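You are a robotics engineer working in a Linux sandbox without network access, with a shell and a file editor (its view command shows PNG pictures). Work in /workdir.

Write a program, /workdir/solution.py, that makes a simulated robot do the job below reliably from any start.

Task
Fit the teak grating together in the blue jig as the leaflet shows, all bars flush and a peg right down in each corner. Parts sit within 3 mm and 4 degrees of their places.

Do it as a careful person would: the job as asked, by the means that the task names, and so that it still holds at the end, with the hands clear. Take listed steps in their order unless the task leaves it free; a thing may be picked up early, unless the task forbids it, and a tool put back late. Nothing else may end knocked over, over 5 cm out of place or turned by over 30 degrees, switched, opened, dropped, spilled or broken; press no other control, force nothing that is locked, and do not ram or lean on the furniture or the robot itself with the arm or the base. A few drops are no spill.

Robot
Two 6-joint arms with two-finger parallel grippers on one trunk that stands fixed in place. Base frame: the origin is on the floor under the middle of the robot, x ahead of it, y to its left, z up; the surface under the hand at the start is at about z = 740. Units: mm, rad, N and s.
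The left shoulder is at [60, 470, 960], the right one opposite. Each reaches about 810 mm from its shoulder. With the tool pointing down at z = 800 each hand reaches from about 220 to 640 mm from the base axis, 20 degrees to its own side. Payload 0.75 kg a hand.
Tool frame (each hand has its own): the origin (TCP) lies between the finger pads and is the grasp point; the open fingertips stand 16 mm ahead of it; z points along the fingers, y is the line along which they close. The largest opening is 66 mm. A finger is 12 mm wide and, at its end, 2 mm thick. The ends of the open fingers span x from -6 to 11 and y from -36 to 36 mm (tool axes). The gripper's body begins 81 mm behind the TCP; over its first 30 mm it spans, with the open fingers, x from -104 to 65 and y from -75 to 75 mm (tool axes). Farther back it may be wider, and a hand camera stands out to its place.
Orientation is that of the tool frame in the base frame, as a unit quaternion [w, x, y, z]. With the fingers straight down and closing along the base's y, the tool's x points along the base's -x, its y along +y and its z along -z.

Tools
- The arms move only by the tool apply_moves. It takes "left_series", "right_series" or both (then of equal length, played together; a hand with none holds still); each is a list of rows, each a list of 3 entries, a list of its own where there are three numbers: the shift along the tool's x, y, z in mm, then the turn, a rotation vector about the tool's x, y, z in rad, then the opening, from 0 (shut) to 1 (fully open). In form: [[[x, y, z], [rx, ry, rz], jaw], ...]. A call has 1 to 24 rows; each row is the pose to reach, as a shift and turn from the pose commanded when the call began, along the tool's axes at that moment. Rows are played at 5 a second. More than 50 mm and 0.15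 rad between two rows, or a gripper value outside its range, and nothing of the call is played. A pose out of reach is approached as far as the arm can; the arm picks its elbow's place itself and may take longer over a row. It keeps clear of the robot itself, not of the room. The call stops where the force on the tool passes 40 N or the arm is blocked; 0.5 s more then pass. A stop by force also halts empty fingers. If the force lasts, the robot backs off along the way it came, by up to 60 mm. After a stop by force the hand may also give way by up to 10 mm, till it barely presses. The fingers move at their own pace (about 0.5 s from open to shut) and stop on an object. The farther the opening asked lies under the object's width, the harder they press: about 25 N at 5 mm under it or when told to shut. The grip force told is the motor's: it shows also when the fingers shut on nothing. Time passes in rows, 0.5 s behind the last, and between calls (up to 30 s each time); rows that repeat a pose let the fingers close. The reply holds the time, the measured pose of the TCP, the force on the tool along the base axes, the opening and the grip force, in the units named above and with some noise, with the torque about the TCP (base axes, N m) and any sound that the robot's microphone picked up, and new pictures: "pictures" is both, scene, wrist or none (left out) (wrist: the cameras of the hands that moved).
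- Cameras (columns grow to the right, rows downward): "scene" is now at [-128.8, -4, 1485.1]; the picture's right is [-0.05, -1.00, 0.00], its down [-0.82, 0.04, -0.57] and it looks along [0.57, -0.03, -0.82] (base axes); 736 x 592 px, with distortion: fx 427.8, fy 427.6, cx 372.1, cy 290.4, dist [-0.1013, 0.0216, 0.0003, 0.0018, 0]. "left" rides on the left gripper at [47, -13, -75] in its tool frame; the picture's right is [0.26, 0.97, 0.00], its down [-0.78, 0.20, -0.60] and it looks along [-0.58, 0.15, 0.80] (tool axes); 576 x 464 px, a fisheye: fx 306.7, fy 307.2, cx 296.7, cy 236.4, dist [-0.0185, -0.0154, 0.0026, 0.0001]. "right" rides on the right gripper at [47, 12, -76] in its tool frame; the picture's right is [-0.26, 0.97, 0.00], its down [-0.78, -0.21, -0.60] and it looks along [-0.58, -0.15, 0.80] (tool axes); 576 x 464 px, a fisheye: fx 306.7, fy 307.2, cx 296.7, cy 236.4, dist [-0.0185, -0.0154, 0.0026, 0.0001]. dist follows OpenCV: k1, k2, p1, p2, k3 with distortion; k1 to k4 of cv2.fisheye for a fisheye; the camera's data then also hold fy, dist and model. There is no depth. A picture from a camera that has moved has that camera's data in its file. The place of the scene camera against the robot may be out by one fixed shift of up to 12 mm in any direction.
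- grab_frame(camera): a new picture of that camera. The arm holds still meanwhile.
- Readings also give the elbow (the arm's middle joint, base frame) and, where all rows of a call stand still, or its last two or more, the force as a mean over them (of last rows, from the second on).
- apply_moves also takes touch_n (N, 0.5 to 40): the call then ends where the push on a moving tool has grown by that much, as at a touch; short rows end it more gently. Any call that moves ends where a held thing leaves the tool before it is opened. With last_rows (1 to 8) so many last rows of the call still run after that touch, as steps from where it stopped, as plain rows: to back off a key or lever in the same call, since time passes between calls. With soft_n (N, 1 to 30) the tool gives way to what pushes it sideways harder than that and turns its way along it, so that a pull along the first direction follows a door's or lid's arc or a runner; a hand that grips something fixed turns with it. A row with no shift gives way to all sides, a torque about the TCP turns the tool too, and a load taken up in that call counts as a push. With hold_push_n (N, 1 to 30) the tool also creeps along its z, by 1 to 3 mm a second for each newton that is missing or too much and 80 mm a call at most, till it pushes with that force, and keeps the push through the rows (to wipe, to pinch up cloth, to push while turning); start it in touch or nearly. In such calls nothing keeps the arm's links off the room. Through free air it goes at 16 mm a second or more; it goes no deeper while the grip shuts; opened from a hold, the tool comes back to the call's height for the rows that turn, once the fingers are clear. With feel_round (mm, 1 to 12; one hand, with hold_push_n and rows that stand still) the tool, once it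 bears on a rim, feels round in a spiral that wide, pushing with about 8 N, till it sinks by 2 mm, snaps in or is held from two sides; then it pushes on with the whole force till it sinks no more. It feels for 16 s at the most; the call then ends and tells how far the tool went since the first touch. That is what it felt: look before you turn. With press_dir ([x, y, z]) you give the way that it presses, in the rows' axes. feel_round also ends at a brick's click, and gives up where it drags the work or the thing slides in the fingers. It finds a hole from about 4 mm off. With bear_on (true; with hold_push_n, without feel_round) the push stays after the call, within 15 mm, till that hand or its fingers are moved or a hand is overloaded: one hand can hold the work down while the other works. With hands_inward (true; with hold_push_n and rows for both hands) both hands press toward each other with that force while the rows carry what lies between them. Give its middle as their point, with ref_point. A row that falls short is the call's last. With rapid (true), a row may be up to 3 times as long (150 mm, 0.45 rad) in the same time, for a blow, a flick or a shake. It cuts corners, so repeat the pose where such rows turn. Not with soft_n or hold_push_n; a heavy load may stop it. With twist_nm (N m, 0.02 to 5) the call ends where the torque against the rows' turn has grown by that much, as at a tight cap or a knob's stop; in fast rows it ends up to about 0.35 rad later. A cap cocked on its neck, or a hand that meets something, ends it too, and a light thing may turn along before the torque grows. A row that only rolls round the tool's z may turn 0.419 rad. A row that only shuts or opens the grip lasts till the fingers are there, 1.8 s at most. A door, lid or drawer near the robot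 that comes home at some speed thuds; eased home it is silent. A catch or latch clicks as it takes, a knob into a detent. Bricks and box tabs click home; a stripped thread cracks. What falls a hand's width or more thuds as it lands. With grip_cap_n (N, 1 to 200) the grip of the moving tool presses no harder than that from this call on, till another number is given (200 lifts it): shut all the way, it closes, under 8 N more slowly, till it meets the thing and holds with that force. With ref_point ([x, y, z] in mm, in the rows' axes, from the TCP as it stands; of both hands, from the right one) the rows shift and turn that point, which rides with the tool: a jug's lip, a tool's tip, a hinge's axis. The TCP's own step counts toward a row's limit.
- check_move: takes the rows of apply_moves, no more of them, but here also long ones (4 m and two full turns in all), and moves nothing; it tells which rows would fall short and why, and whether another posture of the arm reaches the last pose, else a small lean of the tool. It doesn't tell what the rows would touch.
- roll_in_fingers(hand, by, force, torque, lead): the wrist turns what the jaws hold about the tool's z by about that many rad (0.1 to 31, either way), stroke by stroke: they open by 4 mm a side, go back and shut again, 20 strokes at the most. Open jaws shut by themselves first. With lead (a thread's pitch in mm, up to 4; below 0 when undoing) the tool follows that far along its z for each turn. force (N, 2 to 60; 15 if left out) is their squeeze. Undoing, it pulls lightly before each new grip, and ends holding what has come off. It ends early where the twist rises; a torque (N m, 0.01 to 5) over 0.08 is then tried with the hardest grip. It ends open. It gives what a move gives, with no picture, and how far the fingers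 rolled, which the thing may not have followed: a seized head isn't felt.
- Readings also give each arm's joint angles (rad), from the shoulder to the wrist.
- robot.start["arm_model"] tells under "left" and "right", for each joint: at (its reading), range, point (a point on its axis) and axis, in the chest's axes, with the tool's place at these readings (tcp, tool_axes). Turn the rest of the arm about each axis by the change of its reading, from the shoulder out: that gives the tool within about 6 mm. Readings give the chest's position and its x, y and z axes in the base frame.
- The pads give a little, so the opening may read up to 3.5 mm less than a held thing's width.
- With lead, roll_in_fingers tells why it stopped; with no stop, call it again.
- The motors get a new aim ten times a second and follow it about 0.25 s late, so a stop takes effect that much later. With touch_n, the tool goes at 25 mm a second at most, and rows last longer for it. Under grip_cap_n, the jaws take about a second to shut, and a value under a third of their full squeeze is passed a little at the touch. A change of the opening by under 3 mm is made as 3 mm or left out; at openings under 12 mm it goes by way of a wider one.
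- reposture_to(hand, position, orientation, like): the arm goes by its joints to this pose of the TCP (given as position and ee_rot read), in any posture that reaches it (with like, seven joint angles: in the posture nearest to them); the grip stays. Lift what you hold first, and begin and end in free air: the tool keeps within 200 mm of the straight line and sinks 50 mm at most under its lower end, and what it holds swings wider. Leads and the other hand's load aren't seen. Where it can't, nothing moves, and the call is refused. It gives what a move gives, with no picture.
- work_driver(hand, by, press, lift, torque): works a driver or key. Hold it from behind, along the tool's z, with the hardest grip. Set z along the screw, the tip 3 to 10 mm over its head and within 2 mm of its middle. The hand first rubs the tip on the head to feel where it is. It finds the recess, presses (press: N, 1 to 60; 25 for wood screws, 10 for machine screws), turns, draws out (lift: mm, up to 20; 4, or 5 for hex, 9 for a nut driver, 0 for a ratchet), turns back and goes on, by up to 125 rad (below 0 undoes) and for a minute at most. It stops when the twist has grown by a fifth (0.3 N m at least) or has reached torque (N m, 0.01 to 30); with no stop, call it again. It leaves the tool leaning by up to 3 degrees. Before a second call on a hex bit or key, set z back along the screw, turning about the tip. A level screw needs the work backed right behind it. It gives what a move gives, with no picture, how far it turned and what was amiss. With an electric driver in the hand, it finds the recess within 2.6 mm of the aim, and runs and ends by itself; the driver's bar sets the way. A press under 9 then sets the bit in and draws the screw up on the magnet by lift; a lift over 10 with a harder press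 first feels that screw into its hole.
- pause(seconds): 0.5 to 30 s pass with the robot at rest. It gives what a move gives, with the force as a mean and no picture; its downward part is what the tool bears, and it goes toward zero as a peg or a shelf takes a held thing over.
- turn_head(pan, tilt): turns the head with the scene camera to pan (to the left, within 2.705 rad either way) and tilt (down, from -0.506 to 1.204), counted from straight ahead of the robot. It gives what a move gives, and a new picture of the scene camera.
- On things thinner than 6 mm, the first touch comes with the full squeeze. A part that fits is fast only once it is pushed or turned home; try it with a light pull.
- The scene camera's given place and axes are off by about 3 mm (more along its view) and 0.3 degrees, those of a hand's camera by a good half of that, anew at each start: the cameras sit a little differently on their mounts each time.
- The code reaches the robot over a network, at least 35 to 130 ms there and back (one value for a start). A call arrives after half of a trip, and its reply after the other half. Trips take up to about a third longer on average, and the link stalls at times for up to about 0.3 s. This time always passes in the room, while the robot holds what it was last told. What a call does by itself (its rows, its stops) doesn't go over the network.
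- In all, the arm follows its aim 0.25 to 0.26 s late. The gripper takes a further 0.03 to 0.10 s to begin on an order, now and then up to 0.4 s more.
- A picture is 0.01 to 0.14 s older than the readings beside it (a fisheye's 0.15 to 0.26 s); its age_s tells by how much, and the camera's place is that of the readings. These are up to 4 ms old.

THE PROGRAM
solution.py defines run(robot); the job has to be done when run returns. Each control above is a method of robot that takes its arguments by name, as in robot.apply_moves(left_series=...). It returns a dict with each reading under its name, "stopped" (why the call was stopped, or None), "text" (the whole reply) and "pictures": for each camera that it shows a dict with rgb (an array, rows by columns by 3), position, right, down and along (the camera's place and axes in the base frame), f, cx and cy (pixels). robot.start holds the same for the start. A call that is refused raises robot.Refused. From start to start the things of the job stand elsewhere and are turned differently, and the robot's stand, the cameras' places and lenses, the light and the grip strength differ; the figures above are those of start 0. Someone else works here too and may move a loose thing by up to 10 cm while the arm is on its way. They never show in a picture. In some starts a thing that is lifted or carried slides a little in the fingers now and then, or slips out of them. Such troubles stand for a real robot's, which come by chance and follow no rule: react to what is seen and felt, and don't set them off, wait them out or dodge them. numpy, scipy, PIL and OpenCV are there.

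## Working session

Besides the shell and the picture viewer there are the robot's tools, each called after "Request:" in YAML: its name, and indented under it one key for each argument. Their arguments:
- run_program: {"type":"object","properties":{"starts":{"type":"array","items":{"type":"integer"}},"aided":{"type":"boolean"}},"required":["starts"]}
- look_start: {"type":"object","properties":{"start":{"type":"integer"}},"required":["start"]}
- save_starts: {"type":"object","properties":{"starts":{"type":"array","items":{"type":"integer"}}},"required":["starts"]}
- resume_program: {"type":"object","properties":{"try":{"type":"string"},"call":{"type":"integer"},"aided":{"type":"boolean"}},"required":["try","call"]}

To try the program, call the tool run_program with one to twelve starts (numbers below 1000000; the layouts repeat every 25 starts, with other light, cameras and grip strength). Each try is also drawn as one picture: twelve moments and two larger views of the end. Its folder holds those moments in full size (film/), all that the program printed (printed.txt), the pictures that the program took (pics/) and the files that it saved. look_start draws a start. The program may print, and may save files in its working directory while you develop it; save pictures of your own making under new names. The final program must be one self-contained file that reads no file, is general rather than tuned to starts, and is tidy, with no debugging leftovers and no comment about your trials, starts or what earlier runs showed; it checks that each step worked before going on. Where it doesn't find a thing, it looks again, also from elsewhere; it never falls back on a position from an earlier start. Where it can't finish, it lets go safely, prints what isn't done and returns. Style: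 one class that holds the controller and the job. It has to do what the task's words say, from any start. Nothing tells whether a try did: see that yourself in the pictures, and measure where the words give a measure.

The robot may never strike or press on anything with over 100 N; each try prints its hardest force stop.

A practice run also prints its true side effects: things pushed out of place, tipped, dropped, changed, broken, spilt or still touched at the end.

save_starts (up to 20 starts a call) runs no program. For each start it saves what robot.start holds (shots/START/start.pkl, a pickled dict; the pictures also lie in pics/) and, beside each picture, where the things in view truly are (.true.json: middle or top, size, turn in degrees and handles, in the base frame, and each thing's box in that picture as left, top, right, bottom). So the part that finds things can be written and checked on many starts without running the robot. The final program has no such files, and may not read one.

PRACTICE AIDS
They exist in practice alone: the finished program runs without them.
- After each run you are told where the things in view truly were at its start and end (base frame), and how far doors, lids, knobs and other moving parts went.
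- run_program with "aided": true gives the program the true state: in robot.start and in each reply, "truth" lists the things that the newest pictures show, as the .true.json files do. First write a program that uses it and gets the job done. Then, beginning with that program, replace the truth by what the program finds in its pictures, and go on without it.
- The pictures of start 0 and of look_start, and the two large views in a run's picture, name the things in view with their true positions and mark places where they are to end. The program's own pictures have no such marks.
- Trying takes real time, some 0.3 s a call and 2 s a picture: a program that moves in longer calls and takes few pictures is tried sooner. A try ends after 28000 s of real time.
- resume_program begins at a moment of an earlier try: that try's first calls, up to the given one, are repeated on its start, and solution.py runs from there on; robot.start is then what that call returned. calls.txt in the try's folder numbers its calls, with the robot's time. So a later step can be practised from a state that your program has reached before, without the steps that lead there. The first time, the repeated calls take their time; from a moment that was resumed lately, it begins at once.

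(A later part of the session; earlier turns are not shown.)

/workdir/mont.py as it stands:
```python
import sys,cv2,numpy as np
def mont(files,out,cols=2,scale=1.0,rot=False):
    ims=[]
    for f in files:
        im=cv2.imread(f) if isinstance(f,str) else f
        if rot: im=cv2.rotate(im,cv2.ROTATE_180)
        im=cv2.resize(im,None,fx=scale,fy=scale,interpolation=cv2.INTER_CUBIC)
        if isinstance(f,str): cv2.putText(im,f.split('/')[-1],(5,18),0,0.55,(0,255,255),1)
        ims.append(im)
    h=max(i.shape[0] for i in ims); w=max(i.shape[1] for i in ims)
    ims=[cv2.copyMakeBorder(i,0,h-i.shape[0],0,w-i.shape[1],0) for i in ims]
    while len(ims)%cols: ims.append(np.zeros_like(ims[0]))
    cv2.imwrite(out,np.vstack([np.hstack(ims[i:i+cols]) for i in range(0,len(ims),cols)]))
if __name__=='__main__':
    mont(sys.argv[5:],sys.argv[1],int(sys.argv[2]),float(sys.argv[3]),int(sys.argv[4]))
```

```bash
cd /workdir; cat > kin.py <<'EOF'
import numpy as np, pickle, cv2
from scipy.spatial.transform import Rotation as Rot
def q2R(q): return Rot.from_quat([q[1],q[2],q[3],q[0]]).as_matrix()
def R2q(R):
    q=Rot.from_matrix(R).as_quat(); return [float(q[3]),float(q[0]),float(q[1]),float(q[2])]
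def Rx(a): c,s=np.cos(a),np.sin(a); return np.array([[1,0,0],[0,c,-s],[0,s,c]])
def Ry(a): c,s=np.cos(a),np.sin(a); return np.array([[c,0,s],[0,1,0],[-s,0,c]])
def Rz(a): c,s=np.cos(a),np.sin(a); return np.array([[c,-s,0],[s,c,0],[0,0,1]])
def rv2R(v): return cv2.Rodrigues(np.asarray(v,float))[0]
def R2rv(R): return Rot.from_matrix(R).as_rotvec()
DOWN=np.diag([-1.,1,-1])
def ori(yaw=0,pitch=0,roll=0):
    return Rot.from_euler('ZYX',[yaw,-pitch,roll],degrees=True).as_matrix()@DOWN
SG={'left':-1.,'right':1.}
def shoulder(h): return np.array([60,-470*SG[h],960.])
def fk(h,q):
    s=SG[h]
    R1=Rz(s*q[0])@Ry(q[1]); e=shoulder(h)+R1@[60,0,300]
    R2=R1@Ry(q[2]); w=e+R2@[0,0,300]
    R=R2@Rz(s*q[3])@Ry(q[4])@Rz(s*q[5])
    return w+R[:,2]*199.8,R
L1=np.hypot(60,300); A1=np.arctan2(60,300)
def ik(h,p,R):
    s=SG[h]; w=p-R[:,2]*199.8-shoulder(h); d=np.linalg.norm(w)
    c=(d*d-L1*L1-300**2)/(2*L1*300)
    if abs(c)>1: return None
    b=np.arccos(c); q0=s*np.arctan2(w[1],w[0])
    q1=np.arctan2(np.hypot(w[0],w[1]),w[2])-np.arctan2(300*np.sin(b),L1+300*c)-A1; q2=b+A1
    M=(Rz(s*q0)@Ry(q1+q2)).T@R
    return np.array([q0,q1,q2,s*np.arctan2(M[1,2],M[0,2]),np.arccos(np.clip(M[2,2],-1,1)),s*np.arctan2(M[2,1],-M[2,0])])
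def joints(o,h): return np.delete(np.array(o[h+'_joint angles']),2)
EOF
cat > t1.py <<'EOF'
from kin import *
L=pickle.load(open('runs/003_start0/log.pkl','rb'))
for t,o,c in L[2:]:
    for h in o['pictures'] or ['right']:
        q=joints(o,h); p,R=fk(h,q)
        print(h,(p-o[h+'_position']).round(1),np.degrees(Rot.from_matrix(R@q2R(o[h+'_ee_rot']).T).as_rotvec()).round(2),((ik(h,np.array(o[h+'_position']),q2R(o[h+'_ee_rot']))-q)*1000).round(1))
EOF
python3 t1.py
```

```text
right [ 0.7 -0.5 -0.2] [0.05 0.02 0.02] [ 1.8  0.4 -1.5 -1.6  1.7  1.4]
right [-0.1  0.2 -0.8] [-0.03  0.11  0.08] [-0.  -1.7  0.8 -1.2 -0.8  1.5]
right [ 0.   0.4 -0.6] [-0.16  0.    0.03] [-1.4 -2.5  2.7  2.7 -1.5 -0.6]
right [-0.3  0.5 -0.2] [-0.07 -0.05  0.09] [-1.3  4.1 -9.1  1.4  5.2  0.2]
right [ 0.5  0.1 -0. ] [0.01 0.02 0.1 ] [ 0.6 -1.9  3.4 -1.8 -1.8  3.3]
right [ 0.6 -0.3 -0.9] [-0.01  0.02 -0.04] [ 0.9 -2.8  2.3 -0.1  0.2  0.1]
right [ 0.1  0.3 -0.6] [-0.02  0.07  0.15] [-0.7 -3.7  4.5  0.2 -2.6  1.5]
right [-0.   0.5  0.2] [ 0.09 -0.01  0.12] [-0.7 -0.5  1.7 -0.7 -0.6  1.6]
right [0.8 0.1 0.3] [ 0.07 -0.04  0.12] [ 0.7 -0.9  3.1 -0.1 -1.2  2.8]
right [0.  0.3 0. ] [-0.04  0.03  0.13] [-0.5 -2.4  4.7  0.5 -3.3  1.1]
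right [ 0.9 -0.3 -0.1] [ 0.02 -0.05  0.11] [ 1.4 -1.4  2.1  0.5  0.1  3. ]
right [ 0.1  0.1 -0.3] [0.03 0.1  0.07] [-0.1 -1.7  1.5 -0.2 -1.6  1.2]
right [ 0.1 -0.1 -0.5] [0.06 0.05 0.03] [ 0.8 -2.3  0.7 -1.2  0.5  2.3]
right [ 0.2 -0.3 -0.4] [0.09 0.03 0.08] [ 1.4 -1.9  0.3 -0.7  0.4  2.8]
left [-0.  -0.1 -0.3] [ 0.04  0.06 -0.  ] [-0.3 -6.1 11.  -0.3 -6.1 -1.3]
left [ 0.4 -0.3 -0.2] [-0.13  0.06  0.06] [ 0.9 -1.7  2.3 -3.  -0.2  1.5]
left [ 0.7 -0.  -0.5] [-0.02 -0.02 -0.05] [ 0.6 -2.4  2.7 -0.2  0.1  1.5]
left [ 0.4 -0.1 -0.1] [-0.03  0.08 -0.11] [ 1.2 -1.6  2.3 -1.8 -1.5  4.4]
```

```bash
cd /workdir; cat > base2.py <<'EOF'
class B:
    def __init__(s,robot):
        s.r=robot; s.last=robot.start; s.log=[]
        s.q={h:joints(robot.start,h) for h in SG}
        s.jaw={'left':1.,'right':1.}
    def rec(s,tag,h,o):
        s.last=o; s.log.append((tag,h,dict(o),s.q[h].copy()))
        extra=[l for l in o['text'].split('\n') if not l.startswith(('left_','right_','chest','head','time','left joints','right joints'))]
        print(tag,h,'t',o['time_s'],'dq',((s.q[h]-joints(o,h))*1000).round(0),'F',o[h+'_force'],o[h+'_ft_torque'],'w',o[h+'_width'],o['stopped'],extra)
    def sync(s,h,p,R):
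        o=s.r.reposture_to(hand=h,position=list(map(float,p)),orientation=R2q(R))
        s.q[h]=ik(h,np.array(p,float),R); s.rec('sync',h,o)
    def play(s,h,qs,pics='none',tag='',**kw):
        p0,R0=fk(h,s.q[h]); rows=[]
        for q in qs:
            p,R=fk(h,q); rows.append([(R0.T@(p-p0)).tolist(),R2rv(R0.T@R).tolist(),s.jaw[h]])
        o=s.r.apply_moves(**{h+'_series':rows},pictures=pics,**kw)
        s.q[h]=np.array(qs[-1]); s.rec(tag,h,o); return o
    def goq(s,h,q,pics='none',tag='',hold=2,step=30,**kw):
        q0=s.q[h].copy(); (p0,R0),(p,R)=fk(h,q0),fk(h,q)
        n=max(1,int(np.ceil(max(np.linalg.norm(p-p0)/step,np.linalg.norm(R2rv(R0.T@R))/0.1,np.abs(q-q0).max()/0.1))))
        qs=[q0+(q-q0)*(i+1)/n for i in range(n)]+[q]*hold
        while len(qs)>24: s.play(h,qs[:20]); qs=qs[20:]
        return s.play(h,qs,pics,tag,**kw)
    def go(s,h,p,R,**kw):
        q=ik(h,np.array(p,float),R)
        if q is None or q[2]<0.3: print('unreachable',p); return
        return s.goq(h,q,**kw)
    def save(s):
        pickle.dump(s.log,open('log.pkl','wb'))
EOF
cat kin.py base2.py > solution.py; cat >> solution.py <<'EOF'
def run(robot):
    b=B(robot)
    b.goq('left',ik('left',np.array([300,480,1050.]),ori(0)),tag='park')
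    b.goq('right',ik('right',np.array([300,-480,1050.]),ori(0)),tag='park',pics='scene')
    b.sync('left',[300,480,1050.],ori(0)); b.sync('right',[300,-480,1050.],ori(0))
    h='right'
    b.go(h,[450,-110,900],ori(30,10))
    b.go(h,[450,-110,840],ori(30,10),pics='wrist',tag='st')
    q0=b.q[h].copy()
    w=np.array([1,1,1,1,1,1])*0.006
    for k in [1,2,3,4,5,6,7,8,7,6,5,4,3,2,1,0,-1,-2,-3,-4,-5,-6,-7,-8,-7,-6,-5,-4,-3,-2,-1,0,1,2,3,4]:
        b.play(h,[q0+w*k*np.array([1,-1,1,1,1,1])]*2,pics='wrist' if k%2==0 else 'none',tag='stair%d'%k)
    for i in range(3):
        o=robot.pause(seconds=3); b.rec('pause',h,o)
    rng=np.random.default_rng(0)
    for h in('right','left'):
        s=SG[h]; n=0
        while n<22:
            p=np.array([rng.uniform(380,600),rng.uniform(-200,100),rng.uniform(815,900)])
            rad=np.degrees(np.arctan2(*(p-shoulder(h))[1::-1]))
            R=Rz(np.radians(rad))@Ry(-np.radians(rng.uniform(-10,32)))@Rx(np.radians(rng.uniform(-10,10)))@Rz(np.radians(rng.uniform(-80,80)))@DOWN
            q=ik(h,p,R)
            if q is None or q[2]<0.5 or q[4]<0.4: continue
            n+=1
            b.goq(h,q,pics='wrist',tag='cal')
        b.goq(h,ik(h,np.array([400,-200*s,950.]),ori(0)),tag='up')
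        b.goq(h,ik(h,np.array([300,-480*s,1050.]),ori(0)),tag='park')
        if h=='right': b.go('left',[400,200,950],ori(0))
    b.save()
EOF
```

```text
(no output)
```

Request:
run_program:
  starts: [0]

```text
start 0: the program ran to its end; ended at 230 s after 95 calls; force stops 0; side effects: none; picture: runs/004_start0/film.png
truly, at the start (base frame, mm): long frame rail middle [544.0, 458.0, 750.0], turned 178.0 degrees; long bearer middle [620.0, 349.0, 750.0], turned 20.0 degrees; long bearer middle [367.0, 254.0, 750.0], turned 80.0 degrees; long frame rail middle [566.0, 219.0, 750.0], turned 5.0 degrees; short frame rail middle [406.0, -381.0, 750.0], turned -91.0 degrees; cross slat middle [330.0, -278.0, 750.0], turned -89.0 degrees; cross slat middle [462.0, -420.0, 750.0], turned -93.0 degrees; cross slat middle [514.0, -415.0, 750.0], turned -90.0 degrees; cross slat middle [752.0, -430.0, 750.0], turned -46.0 degrees; short frame rail middle [573.0, -386.0, 750.0], turned -85.0 degrees; oak peg middle [348.0, 15.0, 755.0], turned -90.0 degrees; oak peg middle [381.0, -53.0, 755.0], turned -30.0 degrees; oak peg middle [326.0, -124.0, 755.0], turned 51.0 degrees; oak peg middle [486.0, -279.0, 755.0], turned 47.0 degrees
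truly, at the end (base frame, mm): long frame rail middle [544.0, 458.0, 750.0], turned 178.0 degrees; long bearer middle [620.0, 349.0, 750.0], turned 20.0 degrees; long bearer middle [367.0, 254.0, 750.0], turned 80.0 degrees; long frame rail middle [566.0, 219.0, 750.0], turned 5.0 degrees; short frame rail middle [406.0, -381.0, 750.0], turned -91.0 degrees; cross slat middle [330.0, -278.0, 750.0], turned -89.0 degrees; cross slat middle [462.0, -420.0, 750.0], turned -93.0 degrees; cross slat middle [514.0, -415.0, 750.0], turned -90.0 degrees; cross slat middle [752.0, -430.0, 750.0], turned -46.0 degrees; short frame rail middle [573.0, -386.0, 750.0], turned -85.0 degrees; oak peg middle [348.0, 15.0, 755.0], turned -90.0 degrees; oak peg middle [381.0, -53.0, 755.0], turned -30.0 degrees; oak peg middle [326.0, -124.0, 755.0], turned 51.0 degrees; oak peg middle [486.0, -279.0, 755.0], turned 47.0 degrees
w 65.9 None []
cal left t 160.3 dq [  1. -48.  -2.  -0.   0.  -6.] F [7.3, -9.1, -3.4] [-0.22, -0.1, -0.04] w 65.9 None []
cal left t 165.0 dq [ -4.  -4. -18.  -1.   6.   2.] F [-12.6, 11.2, -1.7] [-0.1, -0.13, -0.07] w 65.9 None []
cal left t 169.4 dq [  2.  -9. -11.  -3.  -6.  -2.] F [-9.5, 16.5, 0.9] [0.28, 0.14, 0.01] w 65.9 None []
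cal left t 171.6 dq [ -3. -50.   1.   4.  -2.   5.] F [10.0, -11.9, -2.8] [0.23, 0.12, -0.07] w 65.9 None []
cal left t 173.8 dq [ -1.  -5. -25.  -1.  10.  -7.] F [-14.6, 14.1, -0.3] [-0.21, -0.19, -0.02] w 65.9 None []
cal left t 177.1 dq [  3. -60.  17.  -3. -11.   9.] F [9.8, -16.0, -1.6] [0.14, 0.01, 0.01] w 65.9 None []
cal left t 179.7 dq [ -2.   2. -26.   6.   0.  -7.] F [-17.6, 14.2, -1.8] [-0.11, -0.26, 0.02] w 65.9 None []
cal left t 182.2 dq [  2. -12.  -3.   1.  -1.   8.] F [2.9, -2.6, 1.9] [0.1, -0.01, -0.05] w 65.9 None []
cal left t 186.2 dq [ -4. -62.  13.   5.  -2.  -8.] F [15.2, -13.3, -3.4] [-0.12, -0.25, 0.03] w 65.9 None []
cal left t 187.9 dq [  1. -56.   7.   5. -11.  -6.] F [9.1, -10.8, -1.9] [0.12, 0.05, -0.01] w 65.9 None []
cal left t 189.9 dq [  3. -51.  -1.  -0.   4.   2.] F [9.0, -10.3, -2.4] [-0.22, -0.1, -0.02] w 65.9 None []
cal left t 192.3 dq [ -3. -28.   6.  -4. -11.   5.] F [4.8, -7.4, -0.1] [0.21, 0.19, 0.09] w 65.9 None []
cal left t 197.3 dq [  5. -10.  -9.  -7.  -7.  12.] F [-5.5, 9.7, 2.7] [0.27, 0.0, 0.05] w 65.9 None []
cal left t 202.1 dq [ -3. -52.   1.   1.   1.  -3.] F [7.0, -9.2, -3.6] [-0.05, -0.03, 0.01] w 65.9 None []
cal left t 204.8 dq [  0.  -6. -14.  -1.  -1.  -5.] F [-7.9, 12.0, -0.6] [-0.2, -0.05, 0.02] w 65.9 None []
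cal left t 208.6 dq [ -2. -52.   6.   1.  -3.   7.] F [8.3, -11.3, -3.7] [-0.01, 0.08, 0.0] w 65.9 None []
cal left t 211.2 dq [ -3.  -1. -29.   3.  18.  -4.] F [-13.2, 16.3, 1.3] [-0.2, -0.21, 0.03] w 65.9 None []
cal left t 213.9 dq [ -3. -50.  -2.   2.  -2.   6.] F [12.1, -14.2, -1.4] [0.25, 0.11, -0.05] w 65.9 None []
cal left t 215.8 dq [ -2.  -7. -15.  -2.   3.   2.] F [-12.1, 11.6, 0.9] [-0.2, -0.16, 0.01] w 65.9 None []
cal left t 217.6 dq [  1. -21.  13.   2. -11.  -0.] F [-12.2, 16.7, -0.8] [-0.15, -0.19, 0.02] w 65.9 None []
cal left t 221.8 dq [ -3. -50.   0.   3.  -2.  -5.] F [9.9, -13.2, -3.0] [0.19, 0.22, 0.04] w 65.9 None []
up left t 226.4 dq [ -1. -41.   0.  -0.   2.   8.] F [9.9, -7.1, -0.5] [-0.12, -0.23, -0.04] w 65.9 None []
park left t 229.5 dq [ -5. -19.  -6.  -0.   6.  -5.] F [7.7, -0.5, 2.3] [-0.02, -0.23, 0.07] w 65.9 None []
```

```bash
cd /workdir; cut -c1-150 runs/004_start0/printed.txt | head -72; python3 -c "import matplotlib; print(matplotlib.__version__)"; python3 -c "import numba"
```

```text
park left t 3.8 dq [  3. -14.  11. -14. -11.   3.] F [7.7, -0.4, 4.4] [0.06, 0.25, 0.01] w 65.9 None []
park right t 7.2 dq [  9. -10.  -1. -16.  -2.   9.] F [7.1, 0.1, 4.0] [-0.05, 0.31, -0.01] w 65.9 None []
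sync left t 8.0 dq [  3. -12.   6.  -2.  -6.   2.] F [4.2, 0.2, 3.9] [-0.05, 0.11, 0.0] w 65.9 None []
sync right t 8.8 dq [  0. -10.  -1.   0.  -1.   2.] F [4.1, -1.8, 3.4] [0.03, 0.27, 0.01] w 65.9 None []
 right t 12.7 dq [  2. -10.  -7.  -4.  -7.   6.] F [-9.2, -8.5, 0.2] [-0.14, 0.25, -0.02] w 65.9 None []
st right t 14.1 dq [  2.  -4.   6.  -3. -13.   8.] F [1.7, 1.8, 3.2] [-0.17, 0.22, -0.03] w 65.9 None []
stair1 right t 15.0 dq [  1. -10.   5.   1.  -5.  -0.] F [2.0, 1.1, 2.1] [0.04, -0.07, 0.02] w 65.9 None []
stair2 right t 16.0 dq [ -0. -16.   4.   4.   1.   3.] F [2.9, 1.9, 1.3] [0.07, -0.09, 0.05] w 65.9 None []
stair3 right t 17.0 dq [  1. -22.   4.   6.   2.  -2.] F [4.1, 3.1, 0.2] [0.19, -0.21, 0.07] w 65.9 None []
stair4 right t 17.9 dq [  3. -28.   4.   0.   4.   3.] F [5.1, 3.7, -0.3] [0.21, -0.24, 0.04] w 65.9 None []
stair5 right t 18.9 dq [ -0. -34.   1.   1.   2.   5.] F [4.6, 4.4, -1.9] [0.15, -0.21, 0.07] w 65.9 None []
stair6 right t 19.9 dq [  1. -40.   3.   0.   1.   4.] F [5.1, 5.6, -3.7] [0.14, -0.22, 0.04] w 65.9 None []
stair7 right t 20.8 dq [ -0. -46.   1.   4.   7.   5.] F [7.5, 7.0, -4.3] [0.16, -0.27, 0.03] w 65.9 None []
stair8 right t 21.8 dq [  1. -47.   0.   1.  11.   2.] F [7.9, 8.6, -3.8] [0.18, -0.19, 0.04] w 65.9 None []
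stair7 right t 22.8 dq [ -0. -39.  -8.  -5.   3.  -2.] F [-1.7, -1.0, -3.6] [0.15, -0.25, 0.02] w 65.9 None []
stair6 right t 23.7 dq [ -1. -33.  -4.  -4.  -5.   2.] F [-4.5, -3.8, -0.9] [0.2, -0.12, -0.02] w 65.9 None []
stair5 right t 24.7 dq [ -1. -27.  -1.  -1. -11.  -4.] F [-5.1, -5.0, 0.3] [-0.13, 0.18, -0.04] w 65.9 None []
stair4 right t 25.6 dq [ -2. -21.  -5.   0.  -4.  -1.] F [-2.0, -0.4, 1.3] [-0.19, 0.24, -0.07] w 65.9 None []
stair3 right t 26.6 dq [  1. -15.  -6.  -6.  -5.  -2.] F [-3.8, -4.1, 1.2] [-0.18, 0.25, -0.04] w 65.9 None []
stair2 right t 27.6 dq [ -0. -12.  -3.  -7.  -6.   3.] F [-6.3, -5.8, 2.1] [-0.13, 0.17, -0.05] w 65.9 None []
stair1 right t 28.6 dq [ -1. -13.  -4.   0. -10.  -0.] F [-7.4, -4.7, 1.4] [-0.2, 0.23, -0.01] w 65.9 None []
stair0 right t 29.5 dq [ -2. -11.  -5.   1.  -4.  -1.] F [-2.6, -1.8, 2.2] [-0.15, 0.19, -0.05] w 65.9 None []
stair-1 right t 30.5 dq [ -1.  -8. -11.  -5.  -6.  -1.] F [-8.1, -7.7, 2.0] [-0.2, 0.2, -0.04] w 65.9 None []
stair-2 right t 31.4 dq [ -0.  -6. -15.  -8.  -4.   3.] F [-8.7, -6.0, 1.9] [-0.15, 0.21, -0.07] w 65.9 None []
stair-3 right t 32.4 dq [ -2. -12.  -2.  -2.  -8.  -1.] F [-4.1, -2.0, 2.6] [-0.19, 0.15, -0.03] w 65.9 None []
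stair-4 right t 33.4 dq [ -3. -11.  -3.  -2. -10.  -4.] F [-8.5, -7.9, 1.0] [0.09, 0.0, -0.07] w 65.9 None []
stair-5 right t 34.4 dq [ -0. -10.  -5.  -1.  -4.   3.] F [-8.5, -8.4, 1.3] [0.08, -0.06, 0.01] w 65.9 None []
stair-6 right t 35.5 dq [ -1. -13.   1.  -2. -12.  -2.] F [-3.8, -2.5, 2.4] [-0.01, 0.13, -0.02] w 65.9 None []
stair-7 right t 36.5 dq [ -0. -11.  -5.  -6. -13.   5.] F [-8.7, -7.6, 1.8] [-0.02, 0.12, -0.06] w 65.9 None []
stair-8 right t 37.5 dq [ -1.  -8.  -9.  -9. -10.  -0.] F [-7.2, -6.5, 1.9] [-0.2, 0.23, -0.09] w 65.9 None []
stair-7 right t 38.4 dq [  3. -14.  -7.  -1.   3.   5.] F [4.3, 3.3, 2.2] [-0.14, 0.22, -0.03] w 65.9 None []
stair-6 right t 39.4 dq [  2. -20.  -1.   5.   7.   5.] F [3.4, 2.7, 0.8] [0.18, -0.14, 0.04] w 65.9 None []
stair-5 right t 40.4 dq [  3. -26.  -5.   2.  11.   4.] F [5.8, 4.8, -1.0] [0.09, -0.16, 0.01] w 65.9 None []
stair-4 right t 41.4 dq [  4. -32.  -4.   3.  10.   9.] F [6.8, 6.6, -2.4] [0.15, -0.19, 0.05] w 65.9 None []
stair-3 right t 42.4 dq [  5. -38.   0.  -2.   8.   9.] F [6.7, 5.4, -2.8] [0.19, -0.25, 0.09] w 65.9 None []
stair-2 right t 43.3 dq [  2. -44.   4.   1.   2.  -0.] F [7.4, 7.8, -3.9] [0.18, -0.22, 0.02] w 65.9 None []
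stair-1 right t 44.3 dq [  3. -48.   1.   2.   4.   4.] F [9.4, 7.3, -4.5] [0.15, -0.25, 0.08] w 65.9 None []
stair0 right t 45.2 dq [  4. -44.  -3.  -3.   5.   6.] F [9.1, 7.7, -4.0] [0.18, -0.22, 0.02] w 65.9 None []
stair1 right t 46.2 dq [  1. -43.  -4.   5.   6.   2.] F [9.0, 7.6, -4.2] [0.25, -0.18, 0.01] w 65.9 None []
stair2 right t 47.2 dq [  3. -40.  -7.   2.   6.   3.] F [8.6, 8.2, -4.7] [0.08, -0.19, 0.06] w 65.9 None []
stair3 right t 48.1 dq [  2. -41.  -9.  -2.   9.   3.] F [7.5, 7.1, -4.0] [0.23, -0.18, 0.0] w 65.9 None []
stair4 right t 49.1 dq [  1. -42.  -7.  -2.   4.   3.] F [4.3, 3.6, -4.9] [0.24, -0.14, -0.02] w 65.9 None []
pause right t 52.6 dq [  1. -40.  -7.   0.   3.   3.] F [5.0, 3.3, -3.7] [0.15, -0.07, 0.0] w 65.9 None []
pause right t 56.2 dq [ -0. -38.  -9.   0.   3.   3.] F [4.2, 4.4, -3.0] [0.15, -0.07, 0.01] w 65.9 None []
pause right t 59.7 dq [ -0. -37.  -9.   0.   1.   3.] F [3.1, 2.9, -3.6] [0.11, -0.06, 0.01] w 65.9 None []
cal right t 63.1 dq [  0.  -6. -20.  -1.  -4.   5.] F [-10.5, -10.9, 2.3] [-0.27, 0.17, 0.11] w 65.9 None []
cal right t 67.7 dq [ -2. -10.  -6.  -1.   2.  -5.] F [-8.0, -6.3, 1.3] [0.25, -0.15, -0.05] w 65.9 None []
cal right t 70.2 dq [ -3. -45.  -1.   4. -13.  -5.] F [11.6, 9.0, -2.2] [-0.23, 0.2, 0.04] w 65.9 None []
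cal right t 73.4 dq [  2.  -5. -22.   4.   7.   1.] F [-10.7, -8.0, 0.5] [0.19, -0.23, 0.0] w 65.9 None []
cal right t 76.2 dq [  4. -50.   7.  -3.  -7.  -0.] F [9.3, 6.4, -5.0] [-0.01, 0.1, -0.08] w 65.9 None []
cal right t 80.6 dq [ -2. -42.  -1.  -3.   1.   8.] F [6.7, 6.7, -4.1] [-0.15, 0.07, 0.01] w 65.9 None []
cal right t 85.3 dq [-1. -8. -9.  2. -1. -2.] F [-8.1, -7.2, 1.4] [0.19, -0.24, 0.01] w 65.9 None []
cal right t 87.5 dq [  0. -12.  -1.  -2. -10.  -1.] F [-10.1, -13.1, 0.3] [0.23, -0.11, 0.03] w 65.9 None []
cal right t 91.1 dq [  2.  -7. -16.   3.  -2.  -0.] F [-10.3, -16.9, -1.9] [0.18, -0.17, 0.03] w 65.9 None []
cal right t 93.3 dq [ -2. -42. -13.  -1.   8.   3.] F [9.9, 11.7, -1.1] [-0.22, 0.24, 0.0] w 65.9 None []
cal right t 97.8 dq [  1.  12. -52.  -2.  16.  -3.] F [-8.2, -11.0, 2.3] [-0.23, 0.15, -0.07] w 65.9 None []
cal right t 101.2 dq [  1. -44.  -1.  -5.   1.   9.] F [5.7, 9.1, -4.4] [-0.28, 0.12, 0.01] w 65.9 None []
cal right t 105.6 dq [ -4. -10. -14.  -1.   4.   4.] F [-12.6, -9.5, 1.3] [0.17, -0.2, 0.06] w 65.9 None []
cal right t 107.2 dq [ -2. -45.   3.   5.  -5.  -6.] F [10.9, 7.4, -2.9] [0.09, -0.24, 0.0] w 65.9 None []
cal right t 111.8 dq [  3. -46.   1.  -3.  -0.  -1.] F [10.4, 8.2, -3.2] [0.06, 0.01, -0.05] w 65.9 None []
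cal right t 115.1 dq [ 2. -8.  2. -2. -5.  6.] F [1.5, 2.3, 3.2] [-0.22, 0.18, -0.1] w 65.9 None []
cal right t 118.3 dq [ -4.  -4. -26.   3.  11.   2.] F [-17.4, -12.4, -1.9] [0.08, -0.26, -0.02] w 65.9 None []
cal right t 121.9 dq [  4. -40.  -1.  -0.   3.   1.] F [7.6, 6.4, -1.7] [-0.17, 0.22, -0.03] w 65.9 None []
cal right t 126.4 dq [  1.  -6. -20.   1.   8.  -3.] F [-13.5, -10.2, -1.6] [0.12, -0.24, 0.0] w 65.9 None []
cal right t 129.2 dq [  2. -44.  -6.   4.  -2.  -3.] F [8.1, 10.2, -3.4] [-0.25, 0.2, -0.03] w 65.9 None []
 right t 133.9 dq [  1.  -7. -16.  -1.   8.   6.] F [-10.8, -12.3, -0.1] [0.24, -0.19, 0.0] w 65.9 None []
cal right t 136.7 dq [ -1.  -7. -20.  -1.   9.   6.] F [-4.1, -3.7, 1.7] [-0.05, -0.01, 0.02] w 65.9 None []
cal right t 142.0 dq [ -2. -49.  -6.   2.  -1.  -1.] F [12.6, 9.8, -1.8] [-0.22, 0.21, -0.01] w 65.9 None []
up right t 146.0 dq [  3. -36.  -5.  -2.   2.  10.] F [8.3, 8.2, 0.5] [-0.05, 0.02, 0.05] w 65.9 None []
park right t 149.2 dq [  9. -17.  -6.  -2.   6.   9.] F [7.5, -0.3, 2.2] [-0.04, -0.29, -0.08] w 65.9 None []
 left t 152.3 dq [  3. -15.   4.  -0. -14.   6.] F [-8.1, 5.4, -0.4] [0.2, 0.2, -0.03] w 65.9 None []
cal left t 155.1 dq [ -4. -11.  -4.   1. -16.  -5.] F [-8.5, 11.5, 2.3] [0.2, 0.24, -0.01] w 65.9 None []Traceback (most recent call last):
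  File "<string>", line 1, in <module>
    import matplotlib; print(matplotlib.__version__)
    ^^^^^^^^^^^^^^^^^
ModuleNotFoundError: No module named 'matplotlib'
Traceback (most recent call last):
  File "<string>", line 1, in <module>
    import numba
ModuleNotFoundError: No module named 'numba'
```

```bash
cd /workdir; python3 -c "
import cv2,numpy as np
from mont import mont
P='runs/003_start0/pics/'
def c(f,x,y,w=130,h=100):
    im=cv2.rotate(cv2.imread(P+f),cv2.ROTATE_180); return im[y:y+h,x:x+w]
mont([c('025_left.png',340,265),c('025_left.png',190,220),c('016_right.png',190,235),c('015_right.png',200,360)],'v/a.png',2,6)
"
```

```text
(no output)
```

View /workdir/v/a.png

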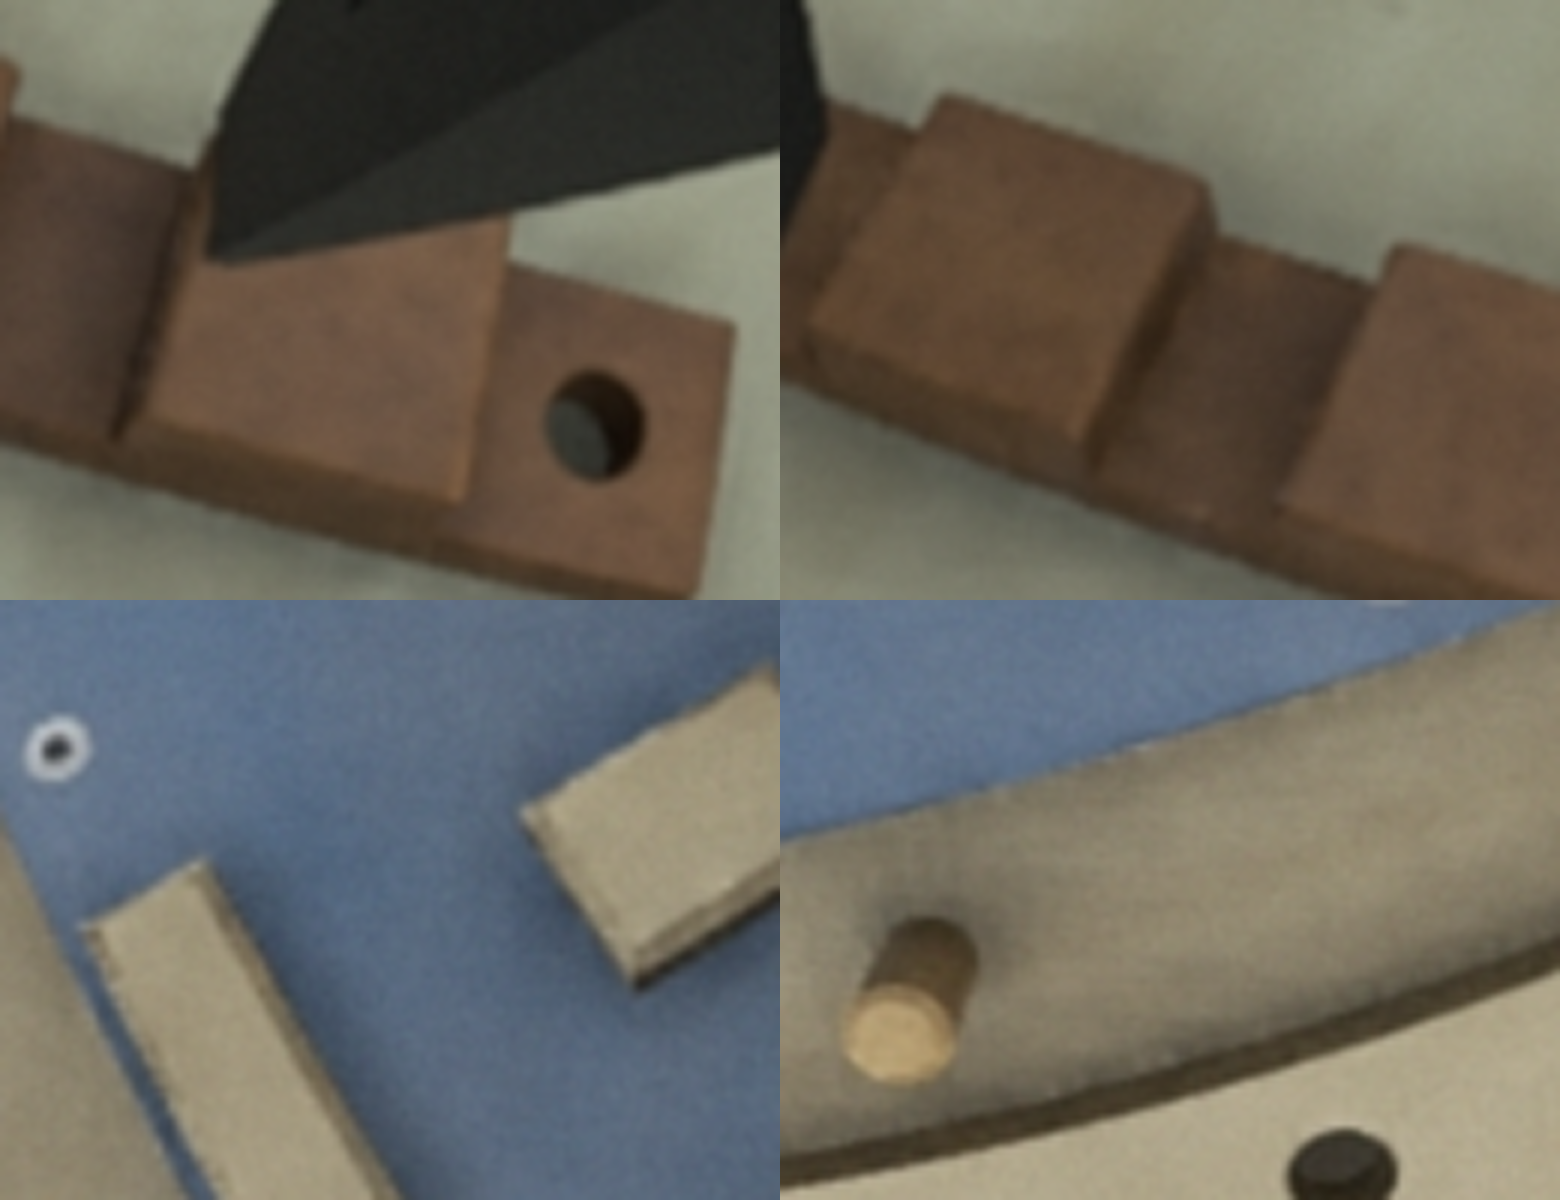

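```bash
cd /workdir; cat > cam.py <<'EOF'
from kin import *
class Lens:
    def __init__(s,P):
        s.f=np.array([P['f'],P.get('fy',P['f'])]); s.c=np.array([P['cx'],P['cy']]); s.k=np.asarray(P['dist'],float); s.fish=P['model']=='fisheye'
        s.K=np.array([[s.f[0],0,s.c[0]],[0,s.f[1],s.c[1]],[0,0,1]])
    def project(s,X):
        k=s.k
        if s.fish:
            r=np.maximum(np.hypot(X[...,0],X[...,1]),1e-9); t=np.arctan2(r,X[...,2]); t2=np.minimum(t*t,2.0)
            d=t*(1+t2*(k[0]+t2*(k[1]+t2*(k[2]+t2*k[3]))))
            return X[...,:2]*(d/r)[...,None]*s.f+s.c
        z=np.maximum(X[...,2],1e-3); x,y=X[...,0]/z,X[...,1]/z; r2=np.minimum(x*x+y*y,3); g=1+r2*(k[0]+r2*(k[1]+r2*k[4]))
        return np.stack([x*g+2*k[2]*x*y+k[3]*(r2+2*x*x),y*g+k[2]*(r2+2*y*y)+2*k[3]*x*y],-1)*s.f+s.c
    def rays(s,uv):
        uv=np.asarray(uv,float); k=s.k
        if s.fish:
            m=(uv-s.c)/s.f; d=np.maximum(np.linalg.norm(m,axis=-1),1e-9); t=d.copy()
            for _ in range(8):
                t2=np.minimum(t*t,2.0); t=d/(1+t2*(k[0]+t2*(k[1]+t2*(k[2]+t2*k[3]))))
            return np.concatenate([m*(np.sin(t)/d)[...,None],np.cos(t)[...,None]],-1)
        m=cv2.undistortPoints(uv.reshape(-1,1,2),s.K,k).reshape(uv.shape)
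        v=np.concatenate([m,np.ones(m.shape[:-1]+(1,))],-1); return v/np.linalg.norm(v,axis=-1,keepdims=True)
def campose(P):
    R=np.array([P['right'],P['down'],P['along']],float).T; u,_,v=np.linalg.svd(R); return np.array(P['position'],float),u@v
def topview(P,x0,x1,y0,y1,z,res,pose=None):
    p,R=pose or campose(P); L=Lens(P)
    X,Y=np.meshgrid(np.arange(x1,x0,-res),np.arange(y1,y0,-res),indexing='ij')
    uv=L.project((np.stack([X,Y,np.full_like(X,z)],-1)-p)@R).astype(np.float32)
    return cv2.remap(P['rgb'],uv[...,0],uv[...,1],cv2.INTER_CUBIC)
EOF
cat > t1.py <<'EOF'
from cam import *
from mont import mont
L=pickle.load(open('runs/004_start0/log.pkl','rb'))
P=L[1][2]['pictures']['scene']
im=topview(P,290.,690.,-290.,160.,757,0.4)[...,::-1].copy()
for x in range(300,700,50): cv2.line(im,(0,int((690-x)/.4)),(25,int((690-x)/.4)),(0,255,255)); cv2.putText(im,str(x),(28,int((690-x)/.4)+4),0,.5,(0,0,0))
for y in range(-250,160,50): cv2.line(im,(int((160-y)/.4),0),(int((160-y)/.4),25),(0,255,255)); cv2.putText(im,str(y),(int((160-y)/.4)-10,40),0,.5,(0,0,0))
cv2.imwrite('v/a.png',im)
ims=[o['pictures'][h]['rgb'][...,::-1] for t,h,o,q in L if t=='cal']
mont(ims[::3],'v/b.png',5,0.55,1)
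EOF
python3 t1.py
```

```text
(no output)
```

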